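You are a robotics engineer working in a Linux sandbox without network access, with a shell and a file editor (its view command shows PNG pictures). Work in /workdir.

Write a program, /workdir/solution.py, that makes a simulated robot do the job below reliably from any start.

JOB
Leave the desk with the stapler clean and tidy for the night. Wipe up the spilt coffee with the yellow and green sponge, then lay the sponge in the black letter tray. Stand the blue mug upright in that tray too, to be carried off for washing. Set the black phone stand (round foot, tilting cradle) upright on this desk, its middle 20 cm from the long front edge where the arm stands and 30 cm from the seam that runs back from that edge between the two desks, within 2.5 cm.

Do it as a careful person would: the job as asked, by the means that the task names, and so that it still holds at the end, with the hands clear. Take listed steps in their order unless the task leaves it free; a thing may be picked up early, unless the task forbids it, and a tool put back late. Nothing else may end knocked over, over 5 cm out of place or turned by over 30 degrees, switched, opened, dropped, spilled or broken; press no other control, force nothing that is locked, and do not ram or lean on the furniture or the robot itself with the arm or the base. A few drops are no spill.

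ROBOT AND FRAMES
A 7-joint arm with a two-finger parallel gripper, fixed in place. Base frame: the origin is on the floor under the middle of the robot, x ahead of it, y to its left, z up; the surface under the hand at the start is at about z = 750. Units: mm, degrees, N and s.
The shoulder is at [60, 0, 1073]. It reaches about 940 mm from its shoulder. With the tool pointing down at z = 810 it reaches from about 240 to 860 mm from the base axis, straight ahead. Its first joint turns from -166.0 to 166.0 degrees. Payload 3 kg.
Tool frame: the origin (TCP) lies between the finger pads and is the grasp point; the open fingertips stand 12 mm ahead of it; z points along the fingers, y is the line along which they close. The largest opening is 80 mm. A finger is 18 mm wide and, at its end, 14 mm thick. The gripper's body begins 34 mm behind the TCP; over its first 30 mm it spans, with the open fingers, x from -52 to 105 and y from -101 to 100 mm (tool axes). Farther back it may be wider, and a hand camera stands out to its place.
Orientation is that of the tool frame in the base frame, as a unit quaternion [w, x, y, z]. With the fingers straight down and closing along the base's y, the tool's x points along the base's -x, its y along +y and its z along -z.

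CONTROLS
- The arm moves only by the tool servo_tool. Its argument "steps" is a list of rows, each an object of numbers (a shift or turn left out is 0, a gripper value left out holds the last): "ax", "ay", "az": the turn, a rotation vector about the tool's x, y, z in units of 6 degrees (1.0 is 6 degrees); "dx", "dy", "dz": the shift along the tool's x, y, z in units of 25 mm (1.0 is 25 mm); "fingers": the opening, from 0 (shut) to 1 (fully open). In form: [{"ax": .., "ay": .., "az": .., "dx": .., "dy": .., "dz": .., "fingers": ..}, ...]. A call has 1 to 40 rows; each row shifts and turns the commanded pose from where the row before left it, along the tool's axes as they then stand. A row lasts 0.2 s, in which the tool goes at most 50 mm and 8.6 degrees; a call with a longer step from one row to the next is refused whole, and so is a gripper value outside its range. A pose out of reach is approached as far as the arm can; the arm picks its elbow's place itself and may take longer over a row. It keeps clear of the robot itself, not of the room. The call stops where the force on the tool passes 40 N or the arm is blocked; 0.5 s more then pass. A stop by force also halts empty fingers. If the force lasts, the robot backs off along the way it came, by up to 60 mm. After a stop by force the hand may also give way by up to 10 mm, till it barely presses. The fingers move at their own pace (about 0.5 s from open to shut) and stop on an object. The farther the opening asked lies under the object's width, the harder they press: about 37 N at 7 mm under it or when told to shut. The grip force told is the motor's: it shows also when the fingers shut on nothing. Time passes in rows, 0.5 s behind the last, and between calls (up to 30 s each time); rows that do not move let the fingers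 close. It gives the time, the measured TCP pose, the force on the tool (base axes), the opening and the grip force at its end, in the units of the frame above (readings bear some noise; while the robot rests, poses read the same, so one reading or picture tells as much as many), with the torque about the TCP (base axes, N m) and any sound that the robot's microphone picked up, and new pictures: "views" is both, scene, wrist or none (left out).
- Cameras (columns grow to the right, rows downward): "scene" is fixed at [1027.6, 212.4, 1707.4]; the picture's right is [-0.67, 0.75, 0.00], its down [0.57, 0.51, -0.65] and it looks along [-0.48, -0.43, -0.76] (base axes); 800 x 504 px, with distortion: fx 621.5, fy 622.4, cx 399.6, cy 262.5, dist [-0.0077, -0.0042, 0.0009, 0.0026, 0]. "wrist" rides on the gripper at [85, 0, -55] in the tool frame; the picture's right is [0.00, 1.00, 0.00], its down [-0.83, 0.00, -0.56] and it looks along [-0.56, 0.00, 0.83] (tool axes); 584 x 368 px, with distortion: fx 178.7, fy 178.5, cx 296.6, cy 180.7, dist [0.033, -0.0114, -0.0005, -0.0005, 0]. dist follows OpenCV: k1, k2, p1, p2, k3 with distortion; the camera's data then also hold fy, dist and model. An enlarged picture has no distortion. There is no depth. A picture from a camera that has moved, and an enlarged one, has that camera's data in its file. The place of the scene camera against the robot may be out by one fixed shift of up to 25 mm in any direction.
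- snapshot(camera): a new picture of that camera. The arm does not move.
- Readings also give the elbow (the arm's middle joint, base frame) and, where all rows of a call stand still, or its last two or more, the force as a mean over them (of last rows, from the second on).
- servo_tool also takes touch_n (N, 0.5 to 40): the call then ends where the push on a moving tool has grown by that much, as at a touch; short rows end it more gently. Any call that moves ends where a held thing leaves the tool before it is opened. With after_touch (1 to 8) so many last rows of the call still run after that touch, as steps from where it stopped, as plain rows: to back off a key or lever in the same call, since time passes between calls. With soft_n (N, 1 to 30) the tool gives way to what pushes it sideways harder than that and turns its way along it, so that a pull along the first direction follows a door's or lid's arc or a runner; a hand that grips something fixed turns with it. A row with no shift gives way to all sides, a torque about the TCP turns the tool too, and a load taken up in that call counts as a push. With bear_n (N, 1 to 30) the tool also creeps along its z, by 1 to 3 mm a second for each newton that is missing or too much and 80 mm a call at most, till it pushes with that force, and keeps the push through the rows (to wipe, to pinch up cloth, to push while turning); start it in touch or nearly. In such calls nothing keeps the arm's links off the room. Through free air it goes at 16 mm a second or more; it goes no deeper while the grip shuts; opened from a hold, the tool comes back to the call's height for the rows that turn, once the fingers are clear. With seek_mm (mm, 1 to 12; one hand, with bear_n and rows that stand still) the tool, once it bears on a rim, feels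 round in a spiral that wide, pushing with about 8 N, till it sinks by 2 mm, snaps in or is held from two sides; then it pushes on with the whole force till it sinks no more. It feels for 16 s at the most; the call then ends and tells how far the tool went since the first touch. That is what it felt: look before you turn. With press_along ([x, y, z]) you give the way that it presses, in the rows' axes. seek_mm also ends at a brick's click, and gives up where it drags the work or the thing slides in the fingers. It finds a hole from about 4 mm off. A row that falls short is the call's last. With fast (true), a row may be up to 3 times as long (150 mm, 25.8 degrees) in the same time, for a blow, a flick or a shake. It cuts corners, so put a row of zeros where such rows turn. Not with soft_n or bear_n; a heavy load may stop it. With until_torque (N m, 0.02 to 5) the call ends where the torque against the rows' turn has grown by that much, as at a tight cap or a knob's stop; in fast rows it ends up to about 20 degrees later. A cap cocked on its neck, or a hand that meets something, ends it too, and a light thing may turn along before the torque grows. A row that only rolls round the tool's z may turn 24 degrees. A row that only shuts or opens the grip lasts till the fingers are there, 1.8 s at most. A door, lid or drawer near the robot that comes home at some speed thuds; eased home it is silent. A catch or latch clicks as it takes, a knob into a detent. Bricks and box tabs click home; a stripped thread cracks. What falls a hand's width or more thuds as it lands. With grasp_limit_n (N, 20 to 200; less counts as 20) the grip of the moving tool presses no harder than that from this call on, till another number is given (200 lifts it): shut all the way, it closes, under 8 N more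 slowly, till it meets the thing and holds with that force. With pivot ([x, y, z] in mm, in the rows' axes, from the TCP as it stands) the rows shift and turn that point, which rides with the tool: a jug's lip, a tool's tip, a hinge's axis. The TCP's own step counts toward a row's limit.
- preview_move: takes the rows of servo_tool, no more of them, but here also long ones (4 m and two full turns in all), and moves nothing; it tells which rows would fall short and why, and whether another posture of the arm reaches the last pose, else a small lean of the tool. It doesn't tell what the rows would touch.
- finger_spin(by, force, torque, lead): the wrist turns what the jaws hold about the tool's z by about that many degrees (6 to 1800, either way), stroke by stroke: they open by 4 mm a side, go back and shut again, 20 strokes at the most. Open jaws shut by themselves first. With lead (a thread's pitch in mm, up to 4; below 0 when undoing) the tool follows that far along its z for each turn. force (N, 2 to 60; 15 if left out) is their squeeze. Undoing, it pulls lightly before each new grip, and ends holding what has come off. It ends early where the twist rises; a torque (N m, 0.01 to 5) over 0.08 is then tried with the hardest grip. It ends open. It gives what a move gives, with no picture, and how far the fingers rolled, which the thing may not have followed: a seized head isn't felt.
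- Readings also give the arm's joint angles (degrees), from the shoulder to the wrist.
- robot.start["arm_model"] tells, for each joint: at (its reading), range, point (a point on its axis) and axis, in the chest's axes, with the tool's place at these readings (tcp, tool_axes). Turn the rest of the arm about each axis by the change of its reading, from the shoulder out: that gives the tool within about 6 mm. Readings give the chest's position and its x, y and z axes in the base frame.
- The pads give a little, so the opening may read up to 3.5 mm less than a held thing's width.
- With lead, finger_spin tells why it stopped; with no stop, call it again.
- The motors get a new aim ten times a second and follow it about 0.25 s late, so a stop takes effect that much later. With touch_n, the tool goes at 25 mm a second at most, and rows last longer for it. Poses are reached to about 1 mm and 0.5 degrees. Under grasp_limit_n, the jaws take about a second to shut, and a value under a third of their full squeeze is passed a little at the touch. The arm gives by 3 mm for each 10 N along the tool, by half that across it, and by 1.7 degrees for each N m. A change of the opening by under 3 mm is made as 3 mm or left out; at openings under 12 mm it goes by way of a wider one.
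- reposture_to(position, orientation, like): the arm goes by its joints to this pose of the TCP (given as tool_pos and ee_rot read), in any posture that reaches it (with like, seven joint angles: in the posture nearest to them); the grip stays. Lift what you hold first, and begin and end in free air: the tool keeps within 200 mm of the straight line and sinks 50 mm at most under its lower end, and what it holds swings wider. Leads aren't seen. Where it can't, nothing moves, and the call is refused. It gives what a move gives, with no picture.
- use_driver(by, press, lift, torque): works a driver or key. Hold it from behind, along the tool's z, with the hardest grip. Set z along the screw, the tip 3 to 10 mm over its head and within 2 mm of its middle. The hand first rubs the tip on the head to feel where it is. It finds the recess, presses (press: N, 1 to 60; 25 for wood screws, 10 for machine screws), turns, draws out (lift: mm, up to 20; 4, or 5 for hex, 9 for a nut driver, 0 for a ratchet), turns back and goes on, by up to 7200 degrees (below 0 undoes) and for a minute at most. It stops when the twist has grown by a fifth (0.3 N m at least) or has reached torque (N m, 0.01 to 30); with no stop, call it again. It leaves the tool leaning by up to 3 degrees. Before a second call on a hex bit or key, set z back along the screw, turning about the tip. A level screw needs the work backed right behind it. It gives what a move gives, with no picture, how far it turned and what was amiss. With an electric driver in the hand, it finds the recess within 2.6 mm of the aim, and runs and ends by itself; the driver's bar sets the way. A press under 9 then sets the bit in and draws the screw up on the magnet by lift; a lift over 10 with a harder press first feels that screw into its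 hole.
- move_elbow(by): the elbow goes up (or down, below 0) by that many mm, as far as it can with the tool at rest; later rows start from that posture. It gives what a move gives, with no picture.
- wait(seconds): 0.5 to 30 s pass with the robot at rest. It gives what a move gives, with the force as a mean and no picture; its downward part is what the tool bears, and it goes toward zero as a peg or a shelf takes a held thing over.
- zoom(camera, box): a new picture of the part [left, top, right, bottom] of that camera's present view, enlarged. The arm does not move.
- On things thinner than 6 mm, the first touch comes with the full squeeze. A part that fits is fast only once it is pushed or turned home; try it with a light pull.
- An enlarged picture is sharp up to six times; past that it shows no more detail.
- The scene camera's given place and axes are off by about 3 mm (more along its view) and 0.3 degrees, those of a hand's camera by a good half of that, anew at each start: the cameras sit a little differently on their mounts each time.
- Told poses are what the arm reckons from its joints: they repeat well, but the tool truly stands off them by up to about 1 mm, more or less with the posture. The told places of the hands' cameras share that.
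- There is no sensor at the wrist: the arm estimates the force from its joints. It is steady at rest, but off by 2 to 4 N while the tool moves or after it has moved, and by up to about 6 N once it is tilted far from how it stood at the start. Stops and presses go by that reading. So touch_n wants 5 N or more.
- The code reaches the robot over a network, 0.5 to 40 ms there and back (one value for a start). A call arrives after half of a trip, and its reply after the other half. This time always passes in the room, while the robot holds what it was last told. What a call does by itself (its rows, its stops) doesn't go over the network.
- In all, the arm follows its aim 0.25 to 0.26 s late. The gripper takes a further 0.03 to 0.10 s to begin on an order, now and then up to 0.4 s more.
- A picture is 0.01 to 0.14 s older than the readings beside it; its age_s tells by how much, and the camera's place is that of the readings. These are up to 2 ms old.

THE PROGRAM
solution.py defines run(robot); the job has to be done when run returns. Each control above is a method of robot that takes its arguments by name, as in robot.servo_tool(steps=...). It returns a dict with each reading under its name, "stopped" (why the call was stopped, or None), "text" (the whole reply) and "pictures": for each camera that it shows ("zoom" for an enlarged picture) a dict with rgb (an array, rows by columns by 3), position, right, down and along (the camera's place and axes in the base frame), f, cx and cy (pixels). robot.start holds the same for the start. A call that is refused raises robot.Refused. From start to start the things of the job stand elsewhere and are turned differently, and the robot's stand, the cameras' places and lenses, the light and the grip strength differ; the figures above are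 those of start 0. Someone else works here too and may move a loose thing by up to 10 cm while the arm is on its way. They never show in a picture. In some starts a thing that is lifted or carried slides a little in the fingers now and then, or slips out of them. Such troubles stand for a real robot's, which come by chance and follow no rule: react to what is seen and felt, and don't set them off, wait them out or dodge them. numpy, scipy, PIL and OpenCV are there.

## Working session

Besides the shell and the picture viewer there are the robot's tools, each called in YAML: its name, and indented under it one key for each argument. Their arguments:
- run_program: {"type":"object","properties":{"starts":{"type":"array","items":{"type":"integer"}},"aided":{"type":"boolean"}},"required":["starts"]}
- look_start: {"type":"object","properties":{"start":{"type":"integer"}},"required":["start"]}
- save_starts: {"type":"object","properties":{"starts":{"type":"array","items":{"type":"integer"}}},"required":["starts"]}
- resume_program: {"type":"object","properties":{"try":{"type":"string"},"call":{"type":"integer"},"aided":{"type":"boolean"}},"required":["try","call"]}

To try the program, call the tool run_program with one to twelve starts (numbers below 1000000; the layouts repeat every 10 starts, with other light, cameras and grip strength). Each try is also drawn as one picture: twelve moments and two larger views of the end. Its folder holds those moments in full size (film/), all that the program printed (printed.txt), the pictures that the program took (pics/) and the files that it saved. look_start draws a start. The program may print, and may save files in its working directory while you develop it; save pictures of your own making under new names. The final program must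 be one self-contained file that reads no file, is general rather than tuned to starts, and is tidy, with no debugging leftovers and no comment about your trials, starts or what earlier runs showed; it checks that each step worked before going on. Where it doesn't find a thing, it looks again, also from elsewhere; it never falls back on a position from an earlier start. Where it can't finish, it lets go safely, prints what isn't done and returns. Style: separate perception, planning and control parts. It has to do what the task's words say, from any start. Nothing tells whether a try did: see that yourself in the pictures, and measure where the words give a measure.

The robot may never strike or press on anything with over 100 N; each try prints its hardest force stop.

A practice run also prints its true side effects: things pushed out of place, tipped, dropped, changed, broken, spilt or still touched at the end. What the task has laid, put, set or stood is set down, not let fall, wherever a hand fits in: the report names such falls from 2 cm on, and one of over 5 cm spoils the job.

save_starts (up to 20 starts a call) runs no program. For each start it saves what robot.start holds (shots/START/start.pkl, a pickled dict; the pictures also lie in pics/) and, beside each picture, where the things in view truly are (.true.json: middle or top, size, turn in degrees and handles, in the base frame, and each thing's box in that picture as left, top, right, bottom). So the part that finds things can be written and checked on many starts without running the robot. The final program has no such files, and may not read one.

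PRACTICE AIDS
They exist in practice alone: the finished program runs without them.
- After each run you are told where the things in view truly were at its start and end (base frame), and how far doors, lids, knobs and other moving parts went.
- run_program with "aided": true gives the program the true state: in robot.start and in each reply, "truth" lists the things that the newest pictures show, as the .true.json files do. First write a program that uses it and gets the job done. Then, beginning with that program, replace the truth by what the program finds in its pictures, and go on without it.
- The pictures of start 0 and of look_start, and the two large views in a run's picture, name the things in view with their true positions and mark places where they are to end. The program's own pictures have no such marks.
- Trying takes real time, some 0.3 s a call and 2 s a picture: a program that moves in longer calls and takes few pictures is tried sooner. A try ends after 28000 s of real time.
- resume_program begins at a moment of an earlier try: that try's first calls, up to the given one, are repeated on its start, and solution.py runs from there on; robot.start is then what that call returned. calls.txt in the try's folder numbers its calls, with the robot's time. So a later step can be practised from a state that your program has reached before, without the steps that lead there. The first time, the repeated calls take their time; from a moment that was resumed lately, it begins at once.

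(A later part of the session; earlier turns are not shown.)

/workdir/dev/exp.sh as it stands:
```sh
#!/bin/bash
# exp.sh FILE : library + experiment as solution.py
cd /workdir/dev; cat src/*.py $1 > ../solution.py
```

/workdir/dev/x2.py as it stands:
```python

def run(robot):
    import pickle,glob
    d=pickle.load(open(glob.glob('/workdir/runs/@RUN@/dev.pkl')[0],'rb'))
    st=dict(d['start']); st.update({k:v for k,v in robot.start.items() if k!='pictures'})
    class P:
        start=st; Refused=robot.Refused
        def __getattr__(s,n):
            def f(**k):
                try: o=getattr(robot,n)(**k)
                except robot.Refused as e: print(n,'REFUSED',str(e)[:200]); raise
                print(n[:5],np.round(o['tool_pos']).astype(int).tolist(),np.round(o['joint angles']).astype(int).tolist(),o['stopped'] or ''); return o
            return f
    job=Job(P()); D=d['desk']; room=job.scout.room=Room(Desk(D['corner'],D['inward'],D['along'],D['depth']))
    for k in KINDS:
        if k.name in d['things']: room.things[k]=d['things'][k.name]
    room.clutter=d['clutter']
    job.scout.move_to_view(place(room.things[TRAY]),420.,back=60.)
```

resume_program:
  try: "023_start144"
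  call: 66

```text
start 144: the program crashed; ended at 106 s after 18 calls; force stops 0; side effects: none; picture: runs/025_start144/film.png
truly, at the start (base frame, mm): sponge middle [353.0, -289.0, 766.0]; letter tray top [504.0, -770.0, 754.0], turned 85.0 degrees; mug middle [553.0, -523.0, 797.0], turned 36.0 degrees; phone stand middle [764.0, -214.0, 760.0], turned -155.0 degrees; front right desk top [490.0, -450.0, 750.0], turned -90.0 degrees; stapler arm middle [686.0, -176.0, 792.0], turned to 0.0 degrees (shut 0.0, open 7.0); staple magazine middle [686.0, -173.0, 771.0], turned to -0.0 degrees (shut 0.0, open 6.0); stapler middle [686.0, -174.0, 763.0], turned -80.0 degrees; camera ball head middle [743.0, -139.0, 767.0], turned -90.0 degrees; phone stand cradle middle [768.0, -217.0, 787.0], turned to 0.0 degrees (shut 0.0, open 50.0); ball head thumb screw middle [746.0, -110.0, 768.0], turned to 0.0 degrees (shut 0.0, open 180.0); ball head camera plate middle [767.0, -158.0, 767.0], turned to -0.0 degrees (shut 0.0, open 120.0)
truly, at the end (base frame, mm): sponge middle [434.0, -405.0, 766.0]; letter tray top [504.0, -770.0, 754.0], turned 85.0 degrees; mug middle [553.0, -523.0, 797.0], turned 36.0 degrees; phone stand middle [764.0, -214.0, 760.0], turned -155.0 degrees; front right desk top [490.0, -450.0, 750.0], turned -90.0 degrees; stapler arm middle [686.0, -176.0, 792.0], turned to 0.0 degrees (shut 0.0, open 7.0); phone clamp middle [742.0, -596.0, 763.0], turned -91.0 degrees; letter tray middle [504.0, -770.0, 782.0], turned 85.0 degrees; phone stand cradle middle [768.0, -217.0, 787.0], turned to 0.0 degrees (shut 0.0, open 50.0); clamp jaw middle [780.0, -597.0, 761.0], slid to -0.0 (shut 0.0, open 32.0); camera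 ball head middle [743.0, -139.0, 767.0], turned -90.0 degrees; ball head camera plate middle [767.0, -158.0, 767.0], turned to -0.0 degrees (shut 0.0, open 120.0); front right office chair seat middle [272.0, -450.0, 416.0], turned to -0.0 degrees (shut 0.0, open 12.0)
truly, parts that move: stapler arm turns from 0 (shut) to 7 (open) degrees: 0 at the start, 0 to 0 on the way, 0 at the end; staple magazine turns from 0 (shut) to 6 (open) degrees: -0 at the start, -0 to -0 on the way, -0 at the end; phone stand cradle turns from 0 (shut) to 50 (open) degrees: 0 at the start, 0 to 0 on the way, 0 at the end; ball head thumb screw turns from 0 (shut) to 180 (open) degrees: 0 at the start, 0 to 0 on the way, 0 at the end; ball head camera plate turns from 0 (shut) to 120 (open) degrees: -0 at the start, -0 to -0 on the way, -0 at the end; clamp jaw slides from 0 (shut) to 32 (open) mm: -0 at the start, -0 to -0 on the way, -0 at the end; front right office chair backrest turns from 0 (shut) to 2 (open) degrees: -0 at the start, -0 to -0 on the way, -0 at the end; front right office chair seat turns from 0 (shut) to 12 (open) degrees: -0 at the start, -0 to -0 on the way, -0 at the end
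repos [432, -404, 826] [132, -38, -163, 108, 120, -33, -70] 79.8 
repos [432, -404, 826] [132, -38, -163, 108, 120, -33, -70] 79.8 
servo [432, -404, 826] [132, -38, -163, 108, 120, -33, -70] 79.8 
repos [432, -404, 826] [132, -38, -163, 108, 120, -33, -70] 79.8 
repos [432, -404, 826] [132, -38, -163, 108, 120, -33, -70] 79.8 
servo [432, -404, 826] [132, -38, -163, 109, 120, -33, -69] 79.8 
repos [432, -403, 826] [132, -38, -163, 109, 120, -33, -69] 79.8 
repos [432, -403, 826] [132, -38, -163, 109, 120, -33, -69] 79.8 
servo [431, -403, 826] [132, -38, -163, 109, 119, -33, -69] 79.8 
repos [431, -403, 826] [132, -38, -163, 109, 119, -33, -69] 79.8 
repos [431, -403, 826] [132, -38, -163, 109, 119, -33, -69] 79.8 
servo [431, -403, 826] [132, -38, -163, 109, 119, -33, -69] 79.8 
repos [431, -403, 826] [132, -38, -163, 109, 119, -33, -69] 79.8 
repos [431, -403, 826] [132, -38, -163, 109, 119, -33, -69] 79.8 
servo [430, -403, 826] [132, -38, -163, 109, 119, -33, -69] 79.8 
repos [430, -403, 826] [132, -38, -163, 109, 119, -33, -69] 79.8 
repos [430, -403, 826] [132, -38, -163, 109, 119, -33, -69] 79.8 
servo [429, -403, 826] [132, -38, -163, 110, 119, -33, -69] 79.8 
Traceback (most recent call last):
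  File "solution.py", line 1857, in run
    job.scout.move_to_view(place(room.things[TRAY]),420.,back=60.)
    ~~~~~~~~~~~~~~~~~~~~~~^^^^^^^^^^^^^^^^^^^^^^^^^^^^^^^^^^^^^^^^
  File "solution.py", line 1475, in move_to_view
    self.travel(viewpoint)
    ~~~~~~~~~~~^^^^^^^^^^^
  File "solution.py", line 1465, in travel
    self.arm.sweep(route[1:])
    ~~~~~~~~~~~~~~^^^^^^^^^^^
  File "solution.py", line 1363, in sweep
    self.follow(stage)
    ~~~~~~~~~~~^^^^^^^
  File "solution.py", line 1353, in follow
    raise Setback(stopped or "the arm fell short of its aim")
<run_path>.Setback: the arm fell short of its aim
```

```bash
cd /workdir/dev && python3 mkx.py 023_start140 "job.scout.move_to_view(place(room.things[TRAY]),420.,back=60.)" > /tmp/x2.py; ./exp.sh /tmp/x2.py
```

```text
(no output)
```

resume_program:
  try: "023_start140"
  call: 167

```text
start 140: the program crashed; ended at 303 s after 2 calls; force stops 0; side effects: none; picture: runs/026_start140/film.png
truly, at the start (base frame, mm): sponge middle [383.0, -403.0, 766.0]; letter tray top [501.0, -749.0, 754.0], turned 90.0 degrees; mug middle [758.0, -439.0, 797.0], turned -64.0 degrees; phone stand middle [861.0, -157.0, 760.0], turned -178.0 degrees; front right desk top [590.0, -400.0, 750.0], turned -90.0 degrees
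truly, at the end (base frame, mm): sponge middle [500.0, -730.0, 770.0]; letter tray top [501.0, -749.0, 754.0], turned 90.0 degrees; mug middle [408.0, -756.0, 801.0], turned -101.0 degrees; front right desk top [590.0, -400.0, 750.0], turned -90.0 degrees; phone clamp middle [842.0, -546.0, 763.0], turned -91.0 degrees; clamp jaw middle [880.0, -547.0, 761.0], slid to -0.0 (shut 0.0, open 32.0); stapler arm middle [786.0, -126.0, 792.0], turned to 0.0 degrees (shut 0.0, open 7.0); letter tray middle [501.0, -749.0, 783.0], turned 90.0 degrees; staple magazine middle [786.0, -123.0, 771.0], turned to -0.0 degrees (shut 0.0, open 6.0); stapler middle [786.0, -124.0, 763.0], turned -80.0 degrees; camera ball head middle [843.0, -88.0, 767.0], turned -90.0 degrees
truly, parts that move: front right office chair backrest turns from 0 (shut) to 2 (open) degrees: -0 at the start, -0 to -0 on the way, -0 at the end; clamp jaw slides from 0 (shut) to 32 (open) mm: -0 at the start, -0 to -0 on the way, -0 at the end; stapler arm turns from 0 (shut) to 7 (open) degrees: 0 at the start, 0 to 0 on the way, 0 at the end; phone stand cradle turns from 0 (shut) to 50 (open) degrees: 0 at the start, 0 to 0 on the way, 0 at the end; staple magazine turns from 0 (shut) to 6 (open) degrees: -0 at the start, -0 to -0 on the way, -0 at the end; ball head camera plate turns from 0 (shut) to 120 (open) degrees: -0 at the start, -0 to -0 on the way, -0 at the end; front right office chair seat turns from 0 (shut) to 12 (open) degrees: -0 at the start, -0 to -0 on the way, -0 at the end
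servo [587, -418, 939] [-164, -80, 89, 90, 79, 92, -36] 38.6 
servo [587, -418, 940] [-164, -79, 90, 90, 78, 91, -36] 38.6 
Traceback (most recent call last):
  File "solution.py", line 1857, in run
    job.scout.move_to_view(place(room.things[TRAY]),420.,back=60.)
    ~~~~~~~~~~~~~~~~~~~~~~^^^^^^^^^^^^^^^^^^^^^^^^^^^^^^^^^^^^^^^^
  File "solution.py", line 1475, in move_to_view
    self.travel(viewpoint)
    ~~~~~~~~~~~^^^^^^^^^^^
  File "solution.py", line 1465, in travel
    self.arm.sweep(route[1:])
    ~~~~~~~~~~~~~~^^^^^^^^^^^
  File "solution.py", line 1363, in sweep
    self.follow(stage)
    ~~~~~~~~~~~^^^^^^^
  File "solution.py", line 1353, in follow
    raise Setback(stopped or "the arm fell short of its aim")
<run_path>.Setback: the arm fell short of its aim
```

```bash
cd /workdir/dev && python3 mkx.py 024_start141 "room.things.pop(STAND); print(job.attempt(job.steps()[2]))" > /tmp/x2.py; ./exp.sh /tmp/x2.py
```

```text
(no output)
```

resume_program:
  try: "024_start141"
  call: 90

```text
start 141: the program ran to its end; ended at 238 s after 25 calls; force stops 0; side effects: none; picture: runs/027_start141/film.png
truly, at the start (base frame, mm): sponge middle [307.0, 377.0, 766.0]; letter tray top [782.0, 436.0, 754.0], turned 105.0 degrees; mug middle [473.0, 735.0, 797.0], turned -83.0 degrees; phone stand middle [259.0, 863.0, 760.0], turned 117.0 degrees; front right desk top [450.0, 590.0, 750.0], turned 0.0 degrees
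truly, at the end (base frame, mm): sponge middle [749.0, 452.0, 770.0]; letter tray top [782.0, 436.0, 754.0], turned 105.0 degrees; mug middle [829.0, 411.0, 801.0], turned -103.0 degrees; front right desk top [450.0, 590.0, 750.0], turned 0.0 degrees; letter tray middle [782.0, 436.0, 783.0], turned 105.0 degrees
truly, parts that move: stapler arm turns from 0 (shut) to 7 (open) degrees: 0 at the start, 0 to 0 on the way, 0 at the end; clamp jaw slides from 0 (shut) to 32 (open) mm: -0 at the start, -0 to -0 on the way, -0 at the end; phone stand cradle turns from 0 (shut) to 50 (open) degrees: 0 at the start, 0 to 0 on the way, 0 at the end; staple magazine turns from 0 (shut) to 6 (open) degrees: -0 at the start, -0 to -0 on the way, -0 at the end; ball head camera plate turns from 0 (shut) to 120 (open) degrees: -0 at the start, -0 to -0 on the way, -0 at the end; front right office chair backrest turns from 0 (shut) to 2 (open) degrees: -0 at the start, -0 to -0 on the way, -0 at the end; front right office chair seat turns from 0 (shut) to 12 (open) degrees: -0 at the start, -0 to -0 on the way, -0 at the end
servo [688, 379, 1137] [33, 37, -3, 55, 2, 87, 0] 36.5 
servo [536, 642, 1030] [50, 47, 6, 57, -4, 67, -4] 36.5 
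servo [399, 723, 1030] [61, 46, 7, 58, -7, 67, 9] 36.5 
servo [399, 723, 1030] [61, 46, 7, 58, -7, 67, 8] 36.5 
servo [486, 779, 889] [48, 69, 23, 54, 0, 25, -35] 36.5 
servo [486, 779, 835] [48, 76, 24, 48, -1, 23, -37] 36.5 
servo [486, 779, 836] [49, 76, 24, 48, -1, 23, -37] 6.5 
servo [486, 778, 860] [48, 72, 24, 52, 0, 24, -36] 6.2 
servo [802, 442, 888] [13, 63, 26, 65, 6, 22, -46] 6.2 
servo [802, 443, 841] [14, 69, 26, 62, 5, 20, -48] 6.2 stopped in row 19: the force o
servo [802, 443, 841] [14, 69, 26, 62, 5, 20, -48] 36.2 
servo [803, 443, 894] [13, 62, 26, 65, 5, 23, -46] 36.2 
servo [690, 380, 1136] [28, 38, 5, 54, -3, 87, 1] 36.2 
servo [790, 311, 1026] [21, 47, 4, 56, -2, 69, -5] 36.2 
servo [713, 450, 1026] [32, 47, 4, 56, -4, 69, 8] 36.2 
True
```

```bash
cd /workdir/dev && ls && wc -l src/*.py && cat build.sh && cat src/10_geometry.py
```

```text
base.py
build.sh
c1.py
c2.py
c3.py
corner0.pkl
corner1.pkl
corner2.pkl
corner3.pkl
corner4.pkl
corner5.pkl
corner6.pkl
corner7.pkl
corner8.pkl
corner9.pkl
devwrap.py
e1.py
e2.py
e3.py
e4.py
e5.py
e6.py
ed.py
exp.sh
fit_stand.py
fit_stapler.py
h1.py
inj.sh
inject.py
k1.py
k2.py
lg.sh
lib.py
m1.py
m2.py
m_scene0.png
m_scene1.png
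m_scene2.png
m_wrist0.png
m_wrist1.png
m_wrist2.png
mkx.py
mont.py
o1.txt
o2.txt
offs.pkl
pl.py
pose5.pkl
pose7.pkl
q1.py
q10.py
q11.py
q12.py
q13.py
q2.py
q3.py
q4.py
q5.py
q6.npy
q6.py
q7.py
q8.py
q9.py
room5.pkl
room7.pkl
s1.py
s2.py
s3.py
sm.sh
sol.py
sp.py
src
src_v1
src_v2
src_v3
src_v4
stand.pkl
t.png
t1.py
t2.png
t2.py
t3.py
t4.py
t5.png
t5.py
t6.py
t7.png
t7.py
t8.py
t9.py
tile.py
u1.py
u2.py
v1.py
v2.py
v3.py
v4.py
v5.py
v6.py
v7.py
viz.py
vs.py
w1.py
w2.py
w3.py
w4.py
w5.py
w6.py
w7.py
w8.py
w9.py
x1.py
x2.py
  264 src/10_geometry.py
  474 src/20_perception.py
  519 src/30_planning.py
  167 src/40_control.py
  409 src/50_job.py
 1833 total
#!/bin/bash
cd /workdir/dev
if [ "$1" = final ]; then cat src/*.py > ../solution.py; else cat src/*.py devwrap.py > ../solution.py; fi
python -c "import ast;ast.parse(open('../solution.py').read())"; python -m pyflakes ../solution.py 2>/dev/null | head; wc -l ../solution.py
"""Tidy the desk: wipe up the coffee, put the sponge and the mug in the letter tray, and
set the phone stand at its place.

The file has five parts: geometry and shapes, perception (pictures to poses), planning
(poses to grasps, places and paths), control (paths to robot calls) and the job itself.
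Lengths are in mm and angles in degrees. A pose is a 4 x 4 matrix in the base frame.
"""
import contextlib
import copy
import functools
import itertools
from collections import namedtuple

import cv2
import numpy as np
from scipy.sparse import csr_matrix
from scipy.sparse.csgraph import dijkstra
from scipy.spatial import ConvexHull, cKDTree
from scipy.spatial.transform import Rotation

DESK_Z = 750.0
DESK_LENGTH = 1200.0
GOAL_FROM_EDGE = 200.0
GOAL_FROM_SEAM = 300.0
GOAL_TOLERANCE = 25.0


class Setback(Exception):
    """A step went wrong in a way that another try may mend."""


# ======================================================================================
# Geometry and shapes
# ======================================================================================

UP = np.array([0.0, 0.0, 1.0])


def wrap(angle, low=-180.0):
    return (angle - low) % 360.0 + low


def heading(vector):
    """Direction of a vector seen from above."""
    return np.degrees(np.arctan2(vector[..., 1], vector[..., 0]))


def direction(angle):
    """Level unit vector with this heading."""
    a = np.radians(angle)
    return np.stack([np.cos(a), np.sin(a), np.zeros_like(a)], -1)


def shift(x, y, z):
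    """Pose of a pure shift. Like turn(), it takes arrays and gives a stack of poses."""
    offset = np.stack(np.broadcast_arrays(x, y, z), -1)
    pose = np.tile(np.eye(4), offset.shape[:-1] + (1, 1))
    pose[..., :3, 3] = offset
    return pose


def turn(axis, angle):
    """Pose of a pure turn about the axis 'x', 'y' or 'z'."""
    a = np.radians(angle)
    i, j = {"x": (1, 2), "y": (2, 0), "z": (0, 1)}[axis]
    pose = np.tile(np.eye(4), np.shape(a) + (1, 1))
    pose[..., i, i] = pose[..., j, j] = np.cos(a)
    pose[..., j, i] = np.sin(a)
    pose[..., i, j] = -np.sin(a)
    return pose


def standing(x, y, z, yaw):
    """Pose of an upright thing."""
    return shift(x, y, z) @ turn("z", yaw)


def moved(pose, offset):
    """The pose, shifted along the base axes."""
    pose = pose.copy()
    pose[..., :3, 3] += offset
    return pose


def place(pose):
    return pose[..., :3, 3]


def yaw_of(pose):
    return heading(pose[..., :3, 0])


def lean_of(pose):
    """Angle between a thing's own up and the true up."""
    return np.degrees(np.arccos(np.clip(pose[..., 2, 2], -1.0, 1.0)))


def apply(pose, points):
    """Points of the pose's frame, in the base frame."""
    return points @ np.swapaxes(pose[..., :3, :3], -1, -2) + pose[..., None, :3, 3]


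def inverse(pose):
    return np.linalg.inv(pose)


def distance(a, b):
    """Level distance between two poses."""
    return np.linalg.norm(place(a)[..., :2] - place(b)[..., :2], axis=-1)


def angle_between(a, b):
    return np.degrees(Rotation.from_matrix(a[:3, :3].T @ b[:3, :3]).magnitude())


def tool_pose(point, yaw, tilt):
    """Hand at a point with its camera looking toward the heading yaw. The fingers point
    down, swung toward that heading by tilt, and close along a level line."""
    point = np.asarray(point, float)
    return (standing(point[..., 0], point[..., 1], point[..., 2], yaw)
            @ turn("y", 180.0 - np.asarray(tilt, float)))


def tilt_of(tool):
    return np.degrees(np.arctan2(-tool[..., 2, 0], -tool[..., 2, 2]))


def levelled(tool):
    """The nearest tool pose whose fingers close along a level line."""
    return tool_pose(place(tool), heading(tool[..., :3, 1]) - 90.0, tilt_of(tool))


def lowest(pose, points):
    return apply(pose, points)[..., 2].min(-1)


def combinations(*ranges):
    """Every combination of the ranges' values, as one flat array for each range."""
    return [grid.ravel().astype(float) for grid in np.meshgrid(*ranges, indexing="ij")]


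def block(xs, ys, zs):
    """Corners of a box."""
    return np.array(list(itertools.product(xs, ys, zs)), float)


def ring(radius, z, count=28):
    return radius * direction(np.arange(count) * 360.0 / count) + z * UP


def rounded_outline(half_x, half_y, radius, z):
    angles = (np.arange(24) + 0.5) * 15.0
    rays = direction(angles)
    return np.sign(rays) * [half_x - radius, half_y - radius, 0.0] + radius * rays + z * UP


def surface_points(parts, spacing):
    """Points spread over the surfaces of convex parts."""
    points = []
    for corners in parts:
        for a, b, c in corners[ConvexHull(corners).simplices]:
            count = int(np.linalg.norm([b - a, c - a, c - b], axis=1).max() / spacing) + 1
            i, j = np.array(np.triu_indices(count + 1))[..., None] / count
            points.append(a + (b - a) * i + (c - a) * (j - i))
    points = np.vstack(list(parts) + points)
    return points[np.unique(np.round(points / spacing), axis=0, return_index=True)[1]]


# A shape is a list of convex parts, each given by its corners. Things have their origin
# in the middle of their underside.

SPONGE_LENGTH, SPONGE_WIDTH, SPONGE_HEIGHT = 92.0, 63.0, 32.5
SPONGE_SHAPE = [np.vstack([rounded_outline(SPONGE_LENGTH / 2, SPONGE_WIDTH / 2, 8.0, z)
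                           for z in (0.0, SPONGE_HEIGHT)])]

MUG_RADIUS, MUG_HEIGHT = 38.0, 95.0
MUG_HANDLE_LINE = [(38, 74), (50, 80), (64, 74), (72, 60), (70, 45), (63, 33), (52, 22), (38, 16)]
MUG_SHAPE = [np.vstack([ring(MUG_RADIUS - 2.0, 0.0), ring(MUG_RADIUS, 4.0), ring(MUG_RADIUS, MUG_HEIGHT - 1.0)])]
MUG_SHAPE += [np.vstack([block((x - 2.5, x + 2.5), (-5.5, 5.5), (z - 2.5, z + 2.5)) for x, z in ends])
              for ends in zip(MUG_HANDLE_LINE, MUG_HANDLE_LINE[1:])]
MUG_MOUTH = ring(MUG_RADIUS - 0.5, MUG_HEIGHT)

STAND_RADIUS, STAND_HEIGHT, STAND_PLATE_Y = 29.0, 62.5, 8.0
STAND_SHAPE = [np.vstack([ring(STAND_RADIUS, 0.0), ring(STAND_RADIUS, 4.0), ring(15.0, 11.0)]),   # foot
               np.vstack([ring(7.0, 5.0, 8), ring(7.0, 22.0, 8)]),                               # neck
               block((-23.5, 23.5), (4.0, 11.8), (21.0, STAND_HEIGHT)),                          # back plate
               block((-23.5, 23.5), (-12.5, 11.8), (21.0, 26.0)),                                # shelf
               block((-23.5, 23.5), (-12.5, -8.9), (21.0, 33.5)),                                # lip
               block((22.0, 26.2), (7.5, 15.3), (25.5, 55.5)),                                   # side jaws
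               block((-26.2, -22.0), (7.5, 15.3), (25.5, 55.5))]

TRAY_HALF_X, TRAY_HALF_Y, TRAY_HEIGHT, TRAY_WALL, TRAY_FLOOR = 123.0, 169.0, 64.0, 4.0, 4.0
TRAY_WALLS = [block(xs, ys, (0.0, TRAY_HEIGHT)) for side in (-1, 1) for xs, ys in (
    ((0.0, side * TRAY_HALF_X), (TRAY_HALF_Y - TRAY_WALL, TRAY_HALF_Y)),                         # back
    ((side * (TRAY_HALF_X - TRAY_WALL), side * TRAY_HALF_X), (-TRAY_HALF_Y, TRAY_HALF_Y)),       # side
    ((side * 99.0, side * TRAY_HALF_X), (-TRAY_HALF_Y, TRAY_WALL - TRAY_HALF_Y)))]               # by the opening
TRAY_SHAPE = [block((-TRAY_HALF_X, TRAY_HALF_X), (-TRAY_HALF_Y, TRAY_HALF_Y), (0.0, 8.0))] + TRAY_WALLS


class Kind:
    """A thing's shape and colour. It looks the same again after the turn `turns`. Each of its
    topples is a heading of its own and the angle by which it falls that way."""

    def __init__(self, name, tint, parts, points, holes=(), turns=360.0, topples=()):
        self.name, self.tint, self.parts, self.points, self.holes = name, tint, parts, points, holes
        self.turns, self.topples = turns, topples
        self.corners = np.vstack(parts)
        self.radius, self.height = np.linalg.norm(self.corners[:, :2], axis=1).max(), self.corners[:, 2].max()

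    def middle(self, pose):
        return place(pose @ shift(0.0, 0.0, self.height / 2))

    def resting(self, pose, level):
        """The pose, raised or lowered till the thing touches the level."""
        return moved(pose, (level - lowest(pose, self.corners))[..., None] * UP)

    def centred(self, pose):
        """The pose, with the thing's middle over the origin and its lowest point at height zero."""
        return self.resting(moved(pose, -self.middle(pose)), 0.0)

    def tipped(self, side, angle):
        return self.centred(turn("y", angle) @ turn("z", -side))


SPONGE = Kind("sponge", "green or yellow", SPONGE_SHAPE, surface_points(SPONGE_SHAPE, 6.0), turns=180.0,
              topples=[(90.0, 90.0)])
MUG = Kind("mug", "blue", MUG_SHAPE, surface_points(MUG_SHAPE, 6.0), holes=[MUG_MOUTH],
           topples=[(64.0, 90.0), (-64.0, 90.0)])
STAND = Kind("phone stand", "black", STAND_SHAPE, surface_points(STAND_SHAPE, 4.0),
             topples=[(90.0, 105.0), (-90.0, 117.0), (0.0, 93.0), (180.0, 93.0)])
TRAY = Kind("tray", "black", TRAY_SHAPE, surface_points(TRAY_WALLS, 5.0))
KINDS = (TRAY, SPONGE, MUG, STAND)

PARTITION_HEIGHT = 228.0
PARTITION_BEFORE_SEAM = 6.0
CHAIRS_FROM_EDGE, CHAIRS_TOP = 90.0, 900.0

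SHOULDER = np.array([60.0, 0.0, 1073.0])
UPPER_ARM, FOREARM, FOREARM_CRANK, WRIST_OFFSET, WRIST_TO_TCP = 326.6, 392.8, 12.1, 88.0, 207.0
CAMERA_AT = np.array([85.0, 0.0, -55.0])
CAMERA_SLANT = 34.2
CAMERA = shift(*CAMERA_AT) @ turn("y", -CAMERA_SLANT) @ turn("z", 90.0)
PAD_MIDDLE = np.array([1.8, 4.0, 1.0])   # of a finger pad's outline, from the pad's face
FULL_OPENING = 80.0

# The hand, in the tool frame.
PALM = np.vstack([block((-19.0, 19.0), (-101.0, 101.0), (-34.0,)), block((-30.0, 30.0), (-103.0, 103.0), (-100.0,))])
HAND = [PALM,
        block((-52.0, -31.0), (-17.0, 17.0), (-81.0, -43.0)),                                         # plug
        apply(CAMERA, block((-12.5, 12.5), (-12.5, 12.5), (-24.0, 0.0))),
        apply(shift(90.0, 0.0, -66.0) @ turn("y", -24.0), block((-70.0, 0.0), (-5.0, 5.0), (-5.0, 5.0)))]  # stalk
WRIST = [block((-32.0, 32.0), (-105.0, 105.0), (-130.0, -100.0)),
         np.vstack([ring(52.0, z, 12) for z in (-260.0, -105.0)])]
HAND_CORNERS = np.vstack(HAND + WRIST)
HAND_POINTS = np.vstack([surface_points(HAND, 9.0), surface_points(WRIST, 25.0)])


def fingers(opening):
    half, parts = opening / 2, []
    for side in (-1, 1):
        parts.append(block((-9.5, 9.5), (side * half, side * (half + 14.5)), (-9.0, 12.0)))
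        parts.append(np.vstack([block((-9.5, 9.5), (side * (half + 2.0), side * (half + 16.0)), (-9.0,)),
                                block((-11.0, 11.0), (side * (half + 8.0), side * (half + 28.0)), (-34.0,))]))
    return parts
```

```bash
cd /workdir/dev && cat src/40_control.py
```

```text
# ======================================================================================
# Control
# ======================================================================================

ROWS_PER_CALL = 40
ROW_SHIFT_UNIT, ROW_TURN_UNIT = 25.0, 6.0
SURE_TOUCH = 16.0
SAFE_TO_SWING = 1080.0


def rows_along(poses, longest, widest=7.5):
    """Servo rows from pose to pose, none longer than longest or turning by more than widest."""
    rows = []
    for a, b in zip(poses, poses[1:]):
        way = a[:3, :3].T @ (place(b) - place(a))
        spin = Rotation.from_matrix(a[:3, :3].T @ b[:3, :3]).as_rotvec()
        size = max(np.linalg.norm(way) / longest, np.degrees(np.linalg.norm(spin)) / widest)
        count = int(np.ceil(size - 1e-3))
        for i in range(count):
            step = Rotation.from_rotvec(-spin * i / count).apply(way) / count / ROW_SHIFT_UNIT
            angles = np.degrees(spin) / count / ROW_TURN_UNIT
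            rows.append(dict(zip(("dx", "dy", "dz", "ax", "ay", "az"), map(float, (*step, *angles)))))
    return rows


class Arm:
    """The robot's controls in terms of poses, and what its hand holds."""

    def __init__(self, robot):
        self.robot = robot
        self.state = robot.start
        self.chain = Chain(robot.start["arm_model"])
        self.load = None
        self.camera_offset, self.least_white = np.zeros(3), 1.0

    @property
    def tool(self):
        pose = shift(*np.array(self.state["tool_pos"], float))
        pose[:3, :3] = Rotation.from_quat(np.roll(self.state["ee_rot"], -1)).as_matrix()
        return pose

    @property
    def joints(self):
        return np.array(self.state["joint angles"], float)

    @property
    def is_wound_up(self):
        """Whether the upper arm or the forearm has turned so far that easing cannot bring it back."""
        return abs(self.joints[2]) > 90.0 or abs(self.joints[4]) > 120.0

    @property
    def opening(self):
        return float(self.state["width"])

    @property
    def body(self):
        return body_points(self.opening, self.load)

    @property
    def is_gripping(self):
        return self.opening > 2.5 and self.state["finger_force"] > 4.0

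    def call(self, control, **arguments):
        try:
            return getattr(self.robot, control)(**arguments)
        except self.robot.Refused as refusal:
            raise Setback(f"the robot refused a call: {refusal}") from refusal

    def servo(self, poses, step, **options):
        """Goes through the poses; tells why it stopped on the way, if it did."""
        rows = rows_along([self.tool, *poses], step)
        for first in range(0, len(rows), ROWS_PER_CALL):
            self.state = self.call("servo_tool", steps=rows[first:first + ROWS_PER_CALL], **options)
            stopped = self.state["stopped"]
            self.check_grip()
            if stopped:
                return stopped
        return None

    def check_grip(self):
        """A slack grip may be a slide that the fingers catch again, so it is read a second time."""
        if self.load and not self.is_gripping:
            self.state = self.call("wait", seconds=0.7)
            if not self.is_gripping:
                raise Setback(f"the {self.load.kind.name} has slipped out of the fingers")

    def follow(self, poses, step=35.0):
        """Goes through the poses, and makes sure that it has arrived."""
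        stopped = self.servo(poses, step)
        if not stopped and self.misses(poses[-1], 2.5, 1.0):
            self.ease(WORTH_EASING / 4)
            stopped = self.servo(poses[-1:], 10.0)
        if stopped or self.misses(poses[-1], 6.0, 3.0):
            raise Setback(stopped or "the arm fell short of its aim")

    def misses(self, pose, length, angle):
        return np.linalg.norm(place(self.tool) - place(pose)) > length or angle_between(self.tool, pose) > angle

    def sweep(self, route):
        """Follows a route through free air, by stages if the arm has to be eased on the way."""
        self.ease()
        while len(route):
            stage, route = np.split(route, [self.chain.easy_length(self.joints, route)])
            self.follow(stage)
            self.ease()

    def reposture(self, pose, postures):
        """Goes by the joints through the postures, as far as the robot accepts them."""
        orientation = np.roll(Rotation.from_matrix(pose[:3, :3]).as_quat(), 1).tolist()
        with contextlib.suppress(self.robot.Refused):
            for posture in postures:
                self.state = self.robot.reposture_to(position=place(pose).tolist(), orientation=orientation,
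                                                     like=[float(angle) for angle in posture])
        self.check_grip()

    def ease(self, least_gain=WORTH_EASING):
        """Brings the arm into an easier posture, while the tool stays in place."""
        self.reposture(self.tool, self.chain.easing(self.joints, least_gain))

    def unwind(self):
        """Swings the arm into its plain posture, if the hand is high enough for that to be safe."""
        if place(self.tool)[2] > SAFE_TO_SWING:
            pose = high_viewpoint(azimuth(self.tool))
            self.reposture(pose, [(azimuth(pose), -20.0, 0.0, 120.0, 0.0, 90.0, 0.0)])

    def rise(self, z, step=12.0):
        self.follow([moved(self.tool, max(z - place(self.tool)[2], 0.0) * UP)], step)

    def feel_down(self, pose, force=5.0):
        """Sinks slowly toward a pose; tells whether it touched something first. The force reading
        wanders, so a touch well short of the pose counts only if it comes twice at one height."""
        for _ in range(4):
            if not self.servo([pose], 3.0, touch_n=force):
                return False
            touch = self.tool
            if place(touch)[2] - place(pose)[2] < SURE_TOUCH:
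                return True
            self.servo([moved(touch, 4.0 * UP)], 4.0)
            if self.servo([moved(touch, -5.0 * UP)], 2.0, touch_n=force):
                return True
        return True

    def set_fingers(self, opening):
        self.state = self.call("servo_tool", steps=[{"fingers": opening / FULL_OPENING}])

    def view(self, picture):
        hand = [apply(self.tool, part) for part in [PALM] + fingers(self.opening)]
        return View(picture, hand, self.camera_offset, self.least_white)

    def look(self):
        """The hand camera's whole view."""
        return self.view(self.call("snapshot", camera="wrist")["pictures"]["wrist"])

    def look_closer(self, target, width):
        """An enlargement of the hand camera's view that shows this width round the target."""
        lens = self.robot.start["pictures"]["wrist"]
        whole = np.array(np.shape(lens["rgb"])[1::-1])
        x, y, depth = apply(inverse(self.tool @ CAMERA), target[None])[0]
        size = whole * np.clip(width * lens["f"] / depth / whole[1], 0.25, 0.9)
        corner = np.clip(np.array([x, y]) * lens["f"] / depth + (lens["cx"], lens["cy"]) - size / 2, 0.0, whole - size)
        box = [int(value) for value in (*corner, *(corner + size))]
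        return self.view(self.call("zoom", camera="wrist", box=box)["pictures"]["zoom"])

    def look_from_room(self):
        return View(self.call("snapshot", camera="scene")["pictures"]["scene"])
```

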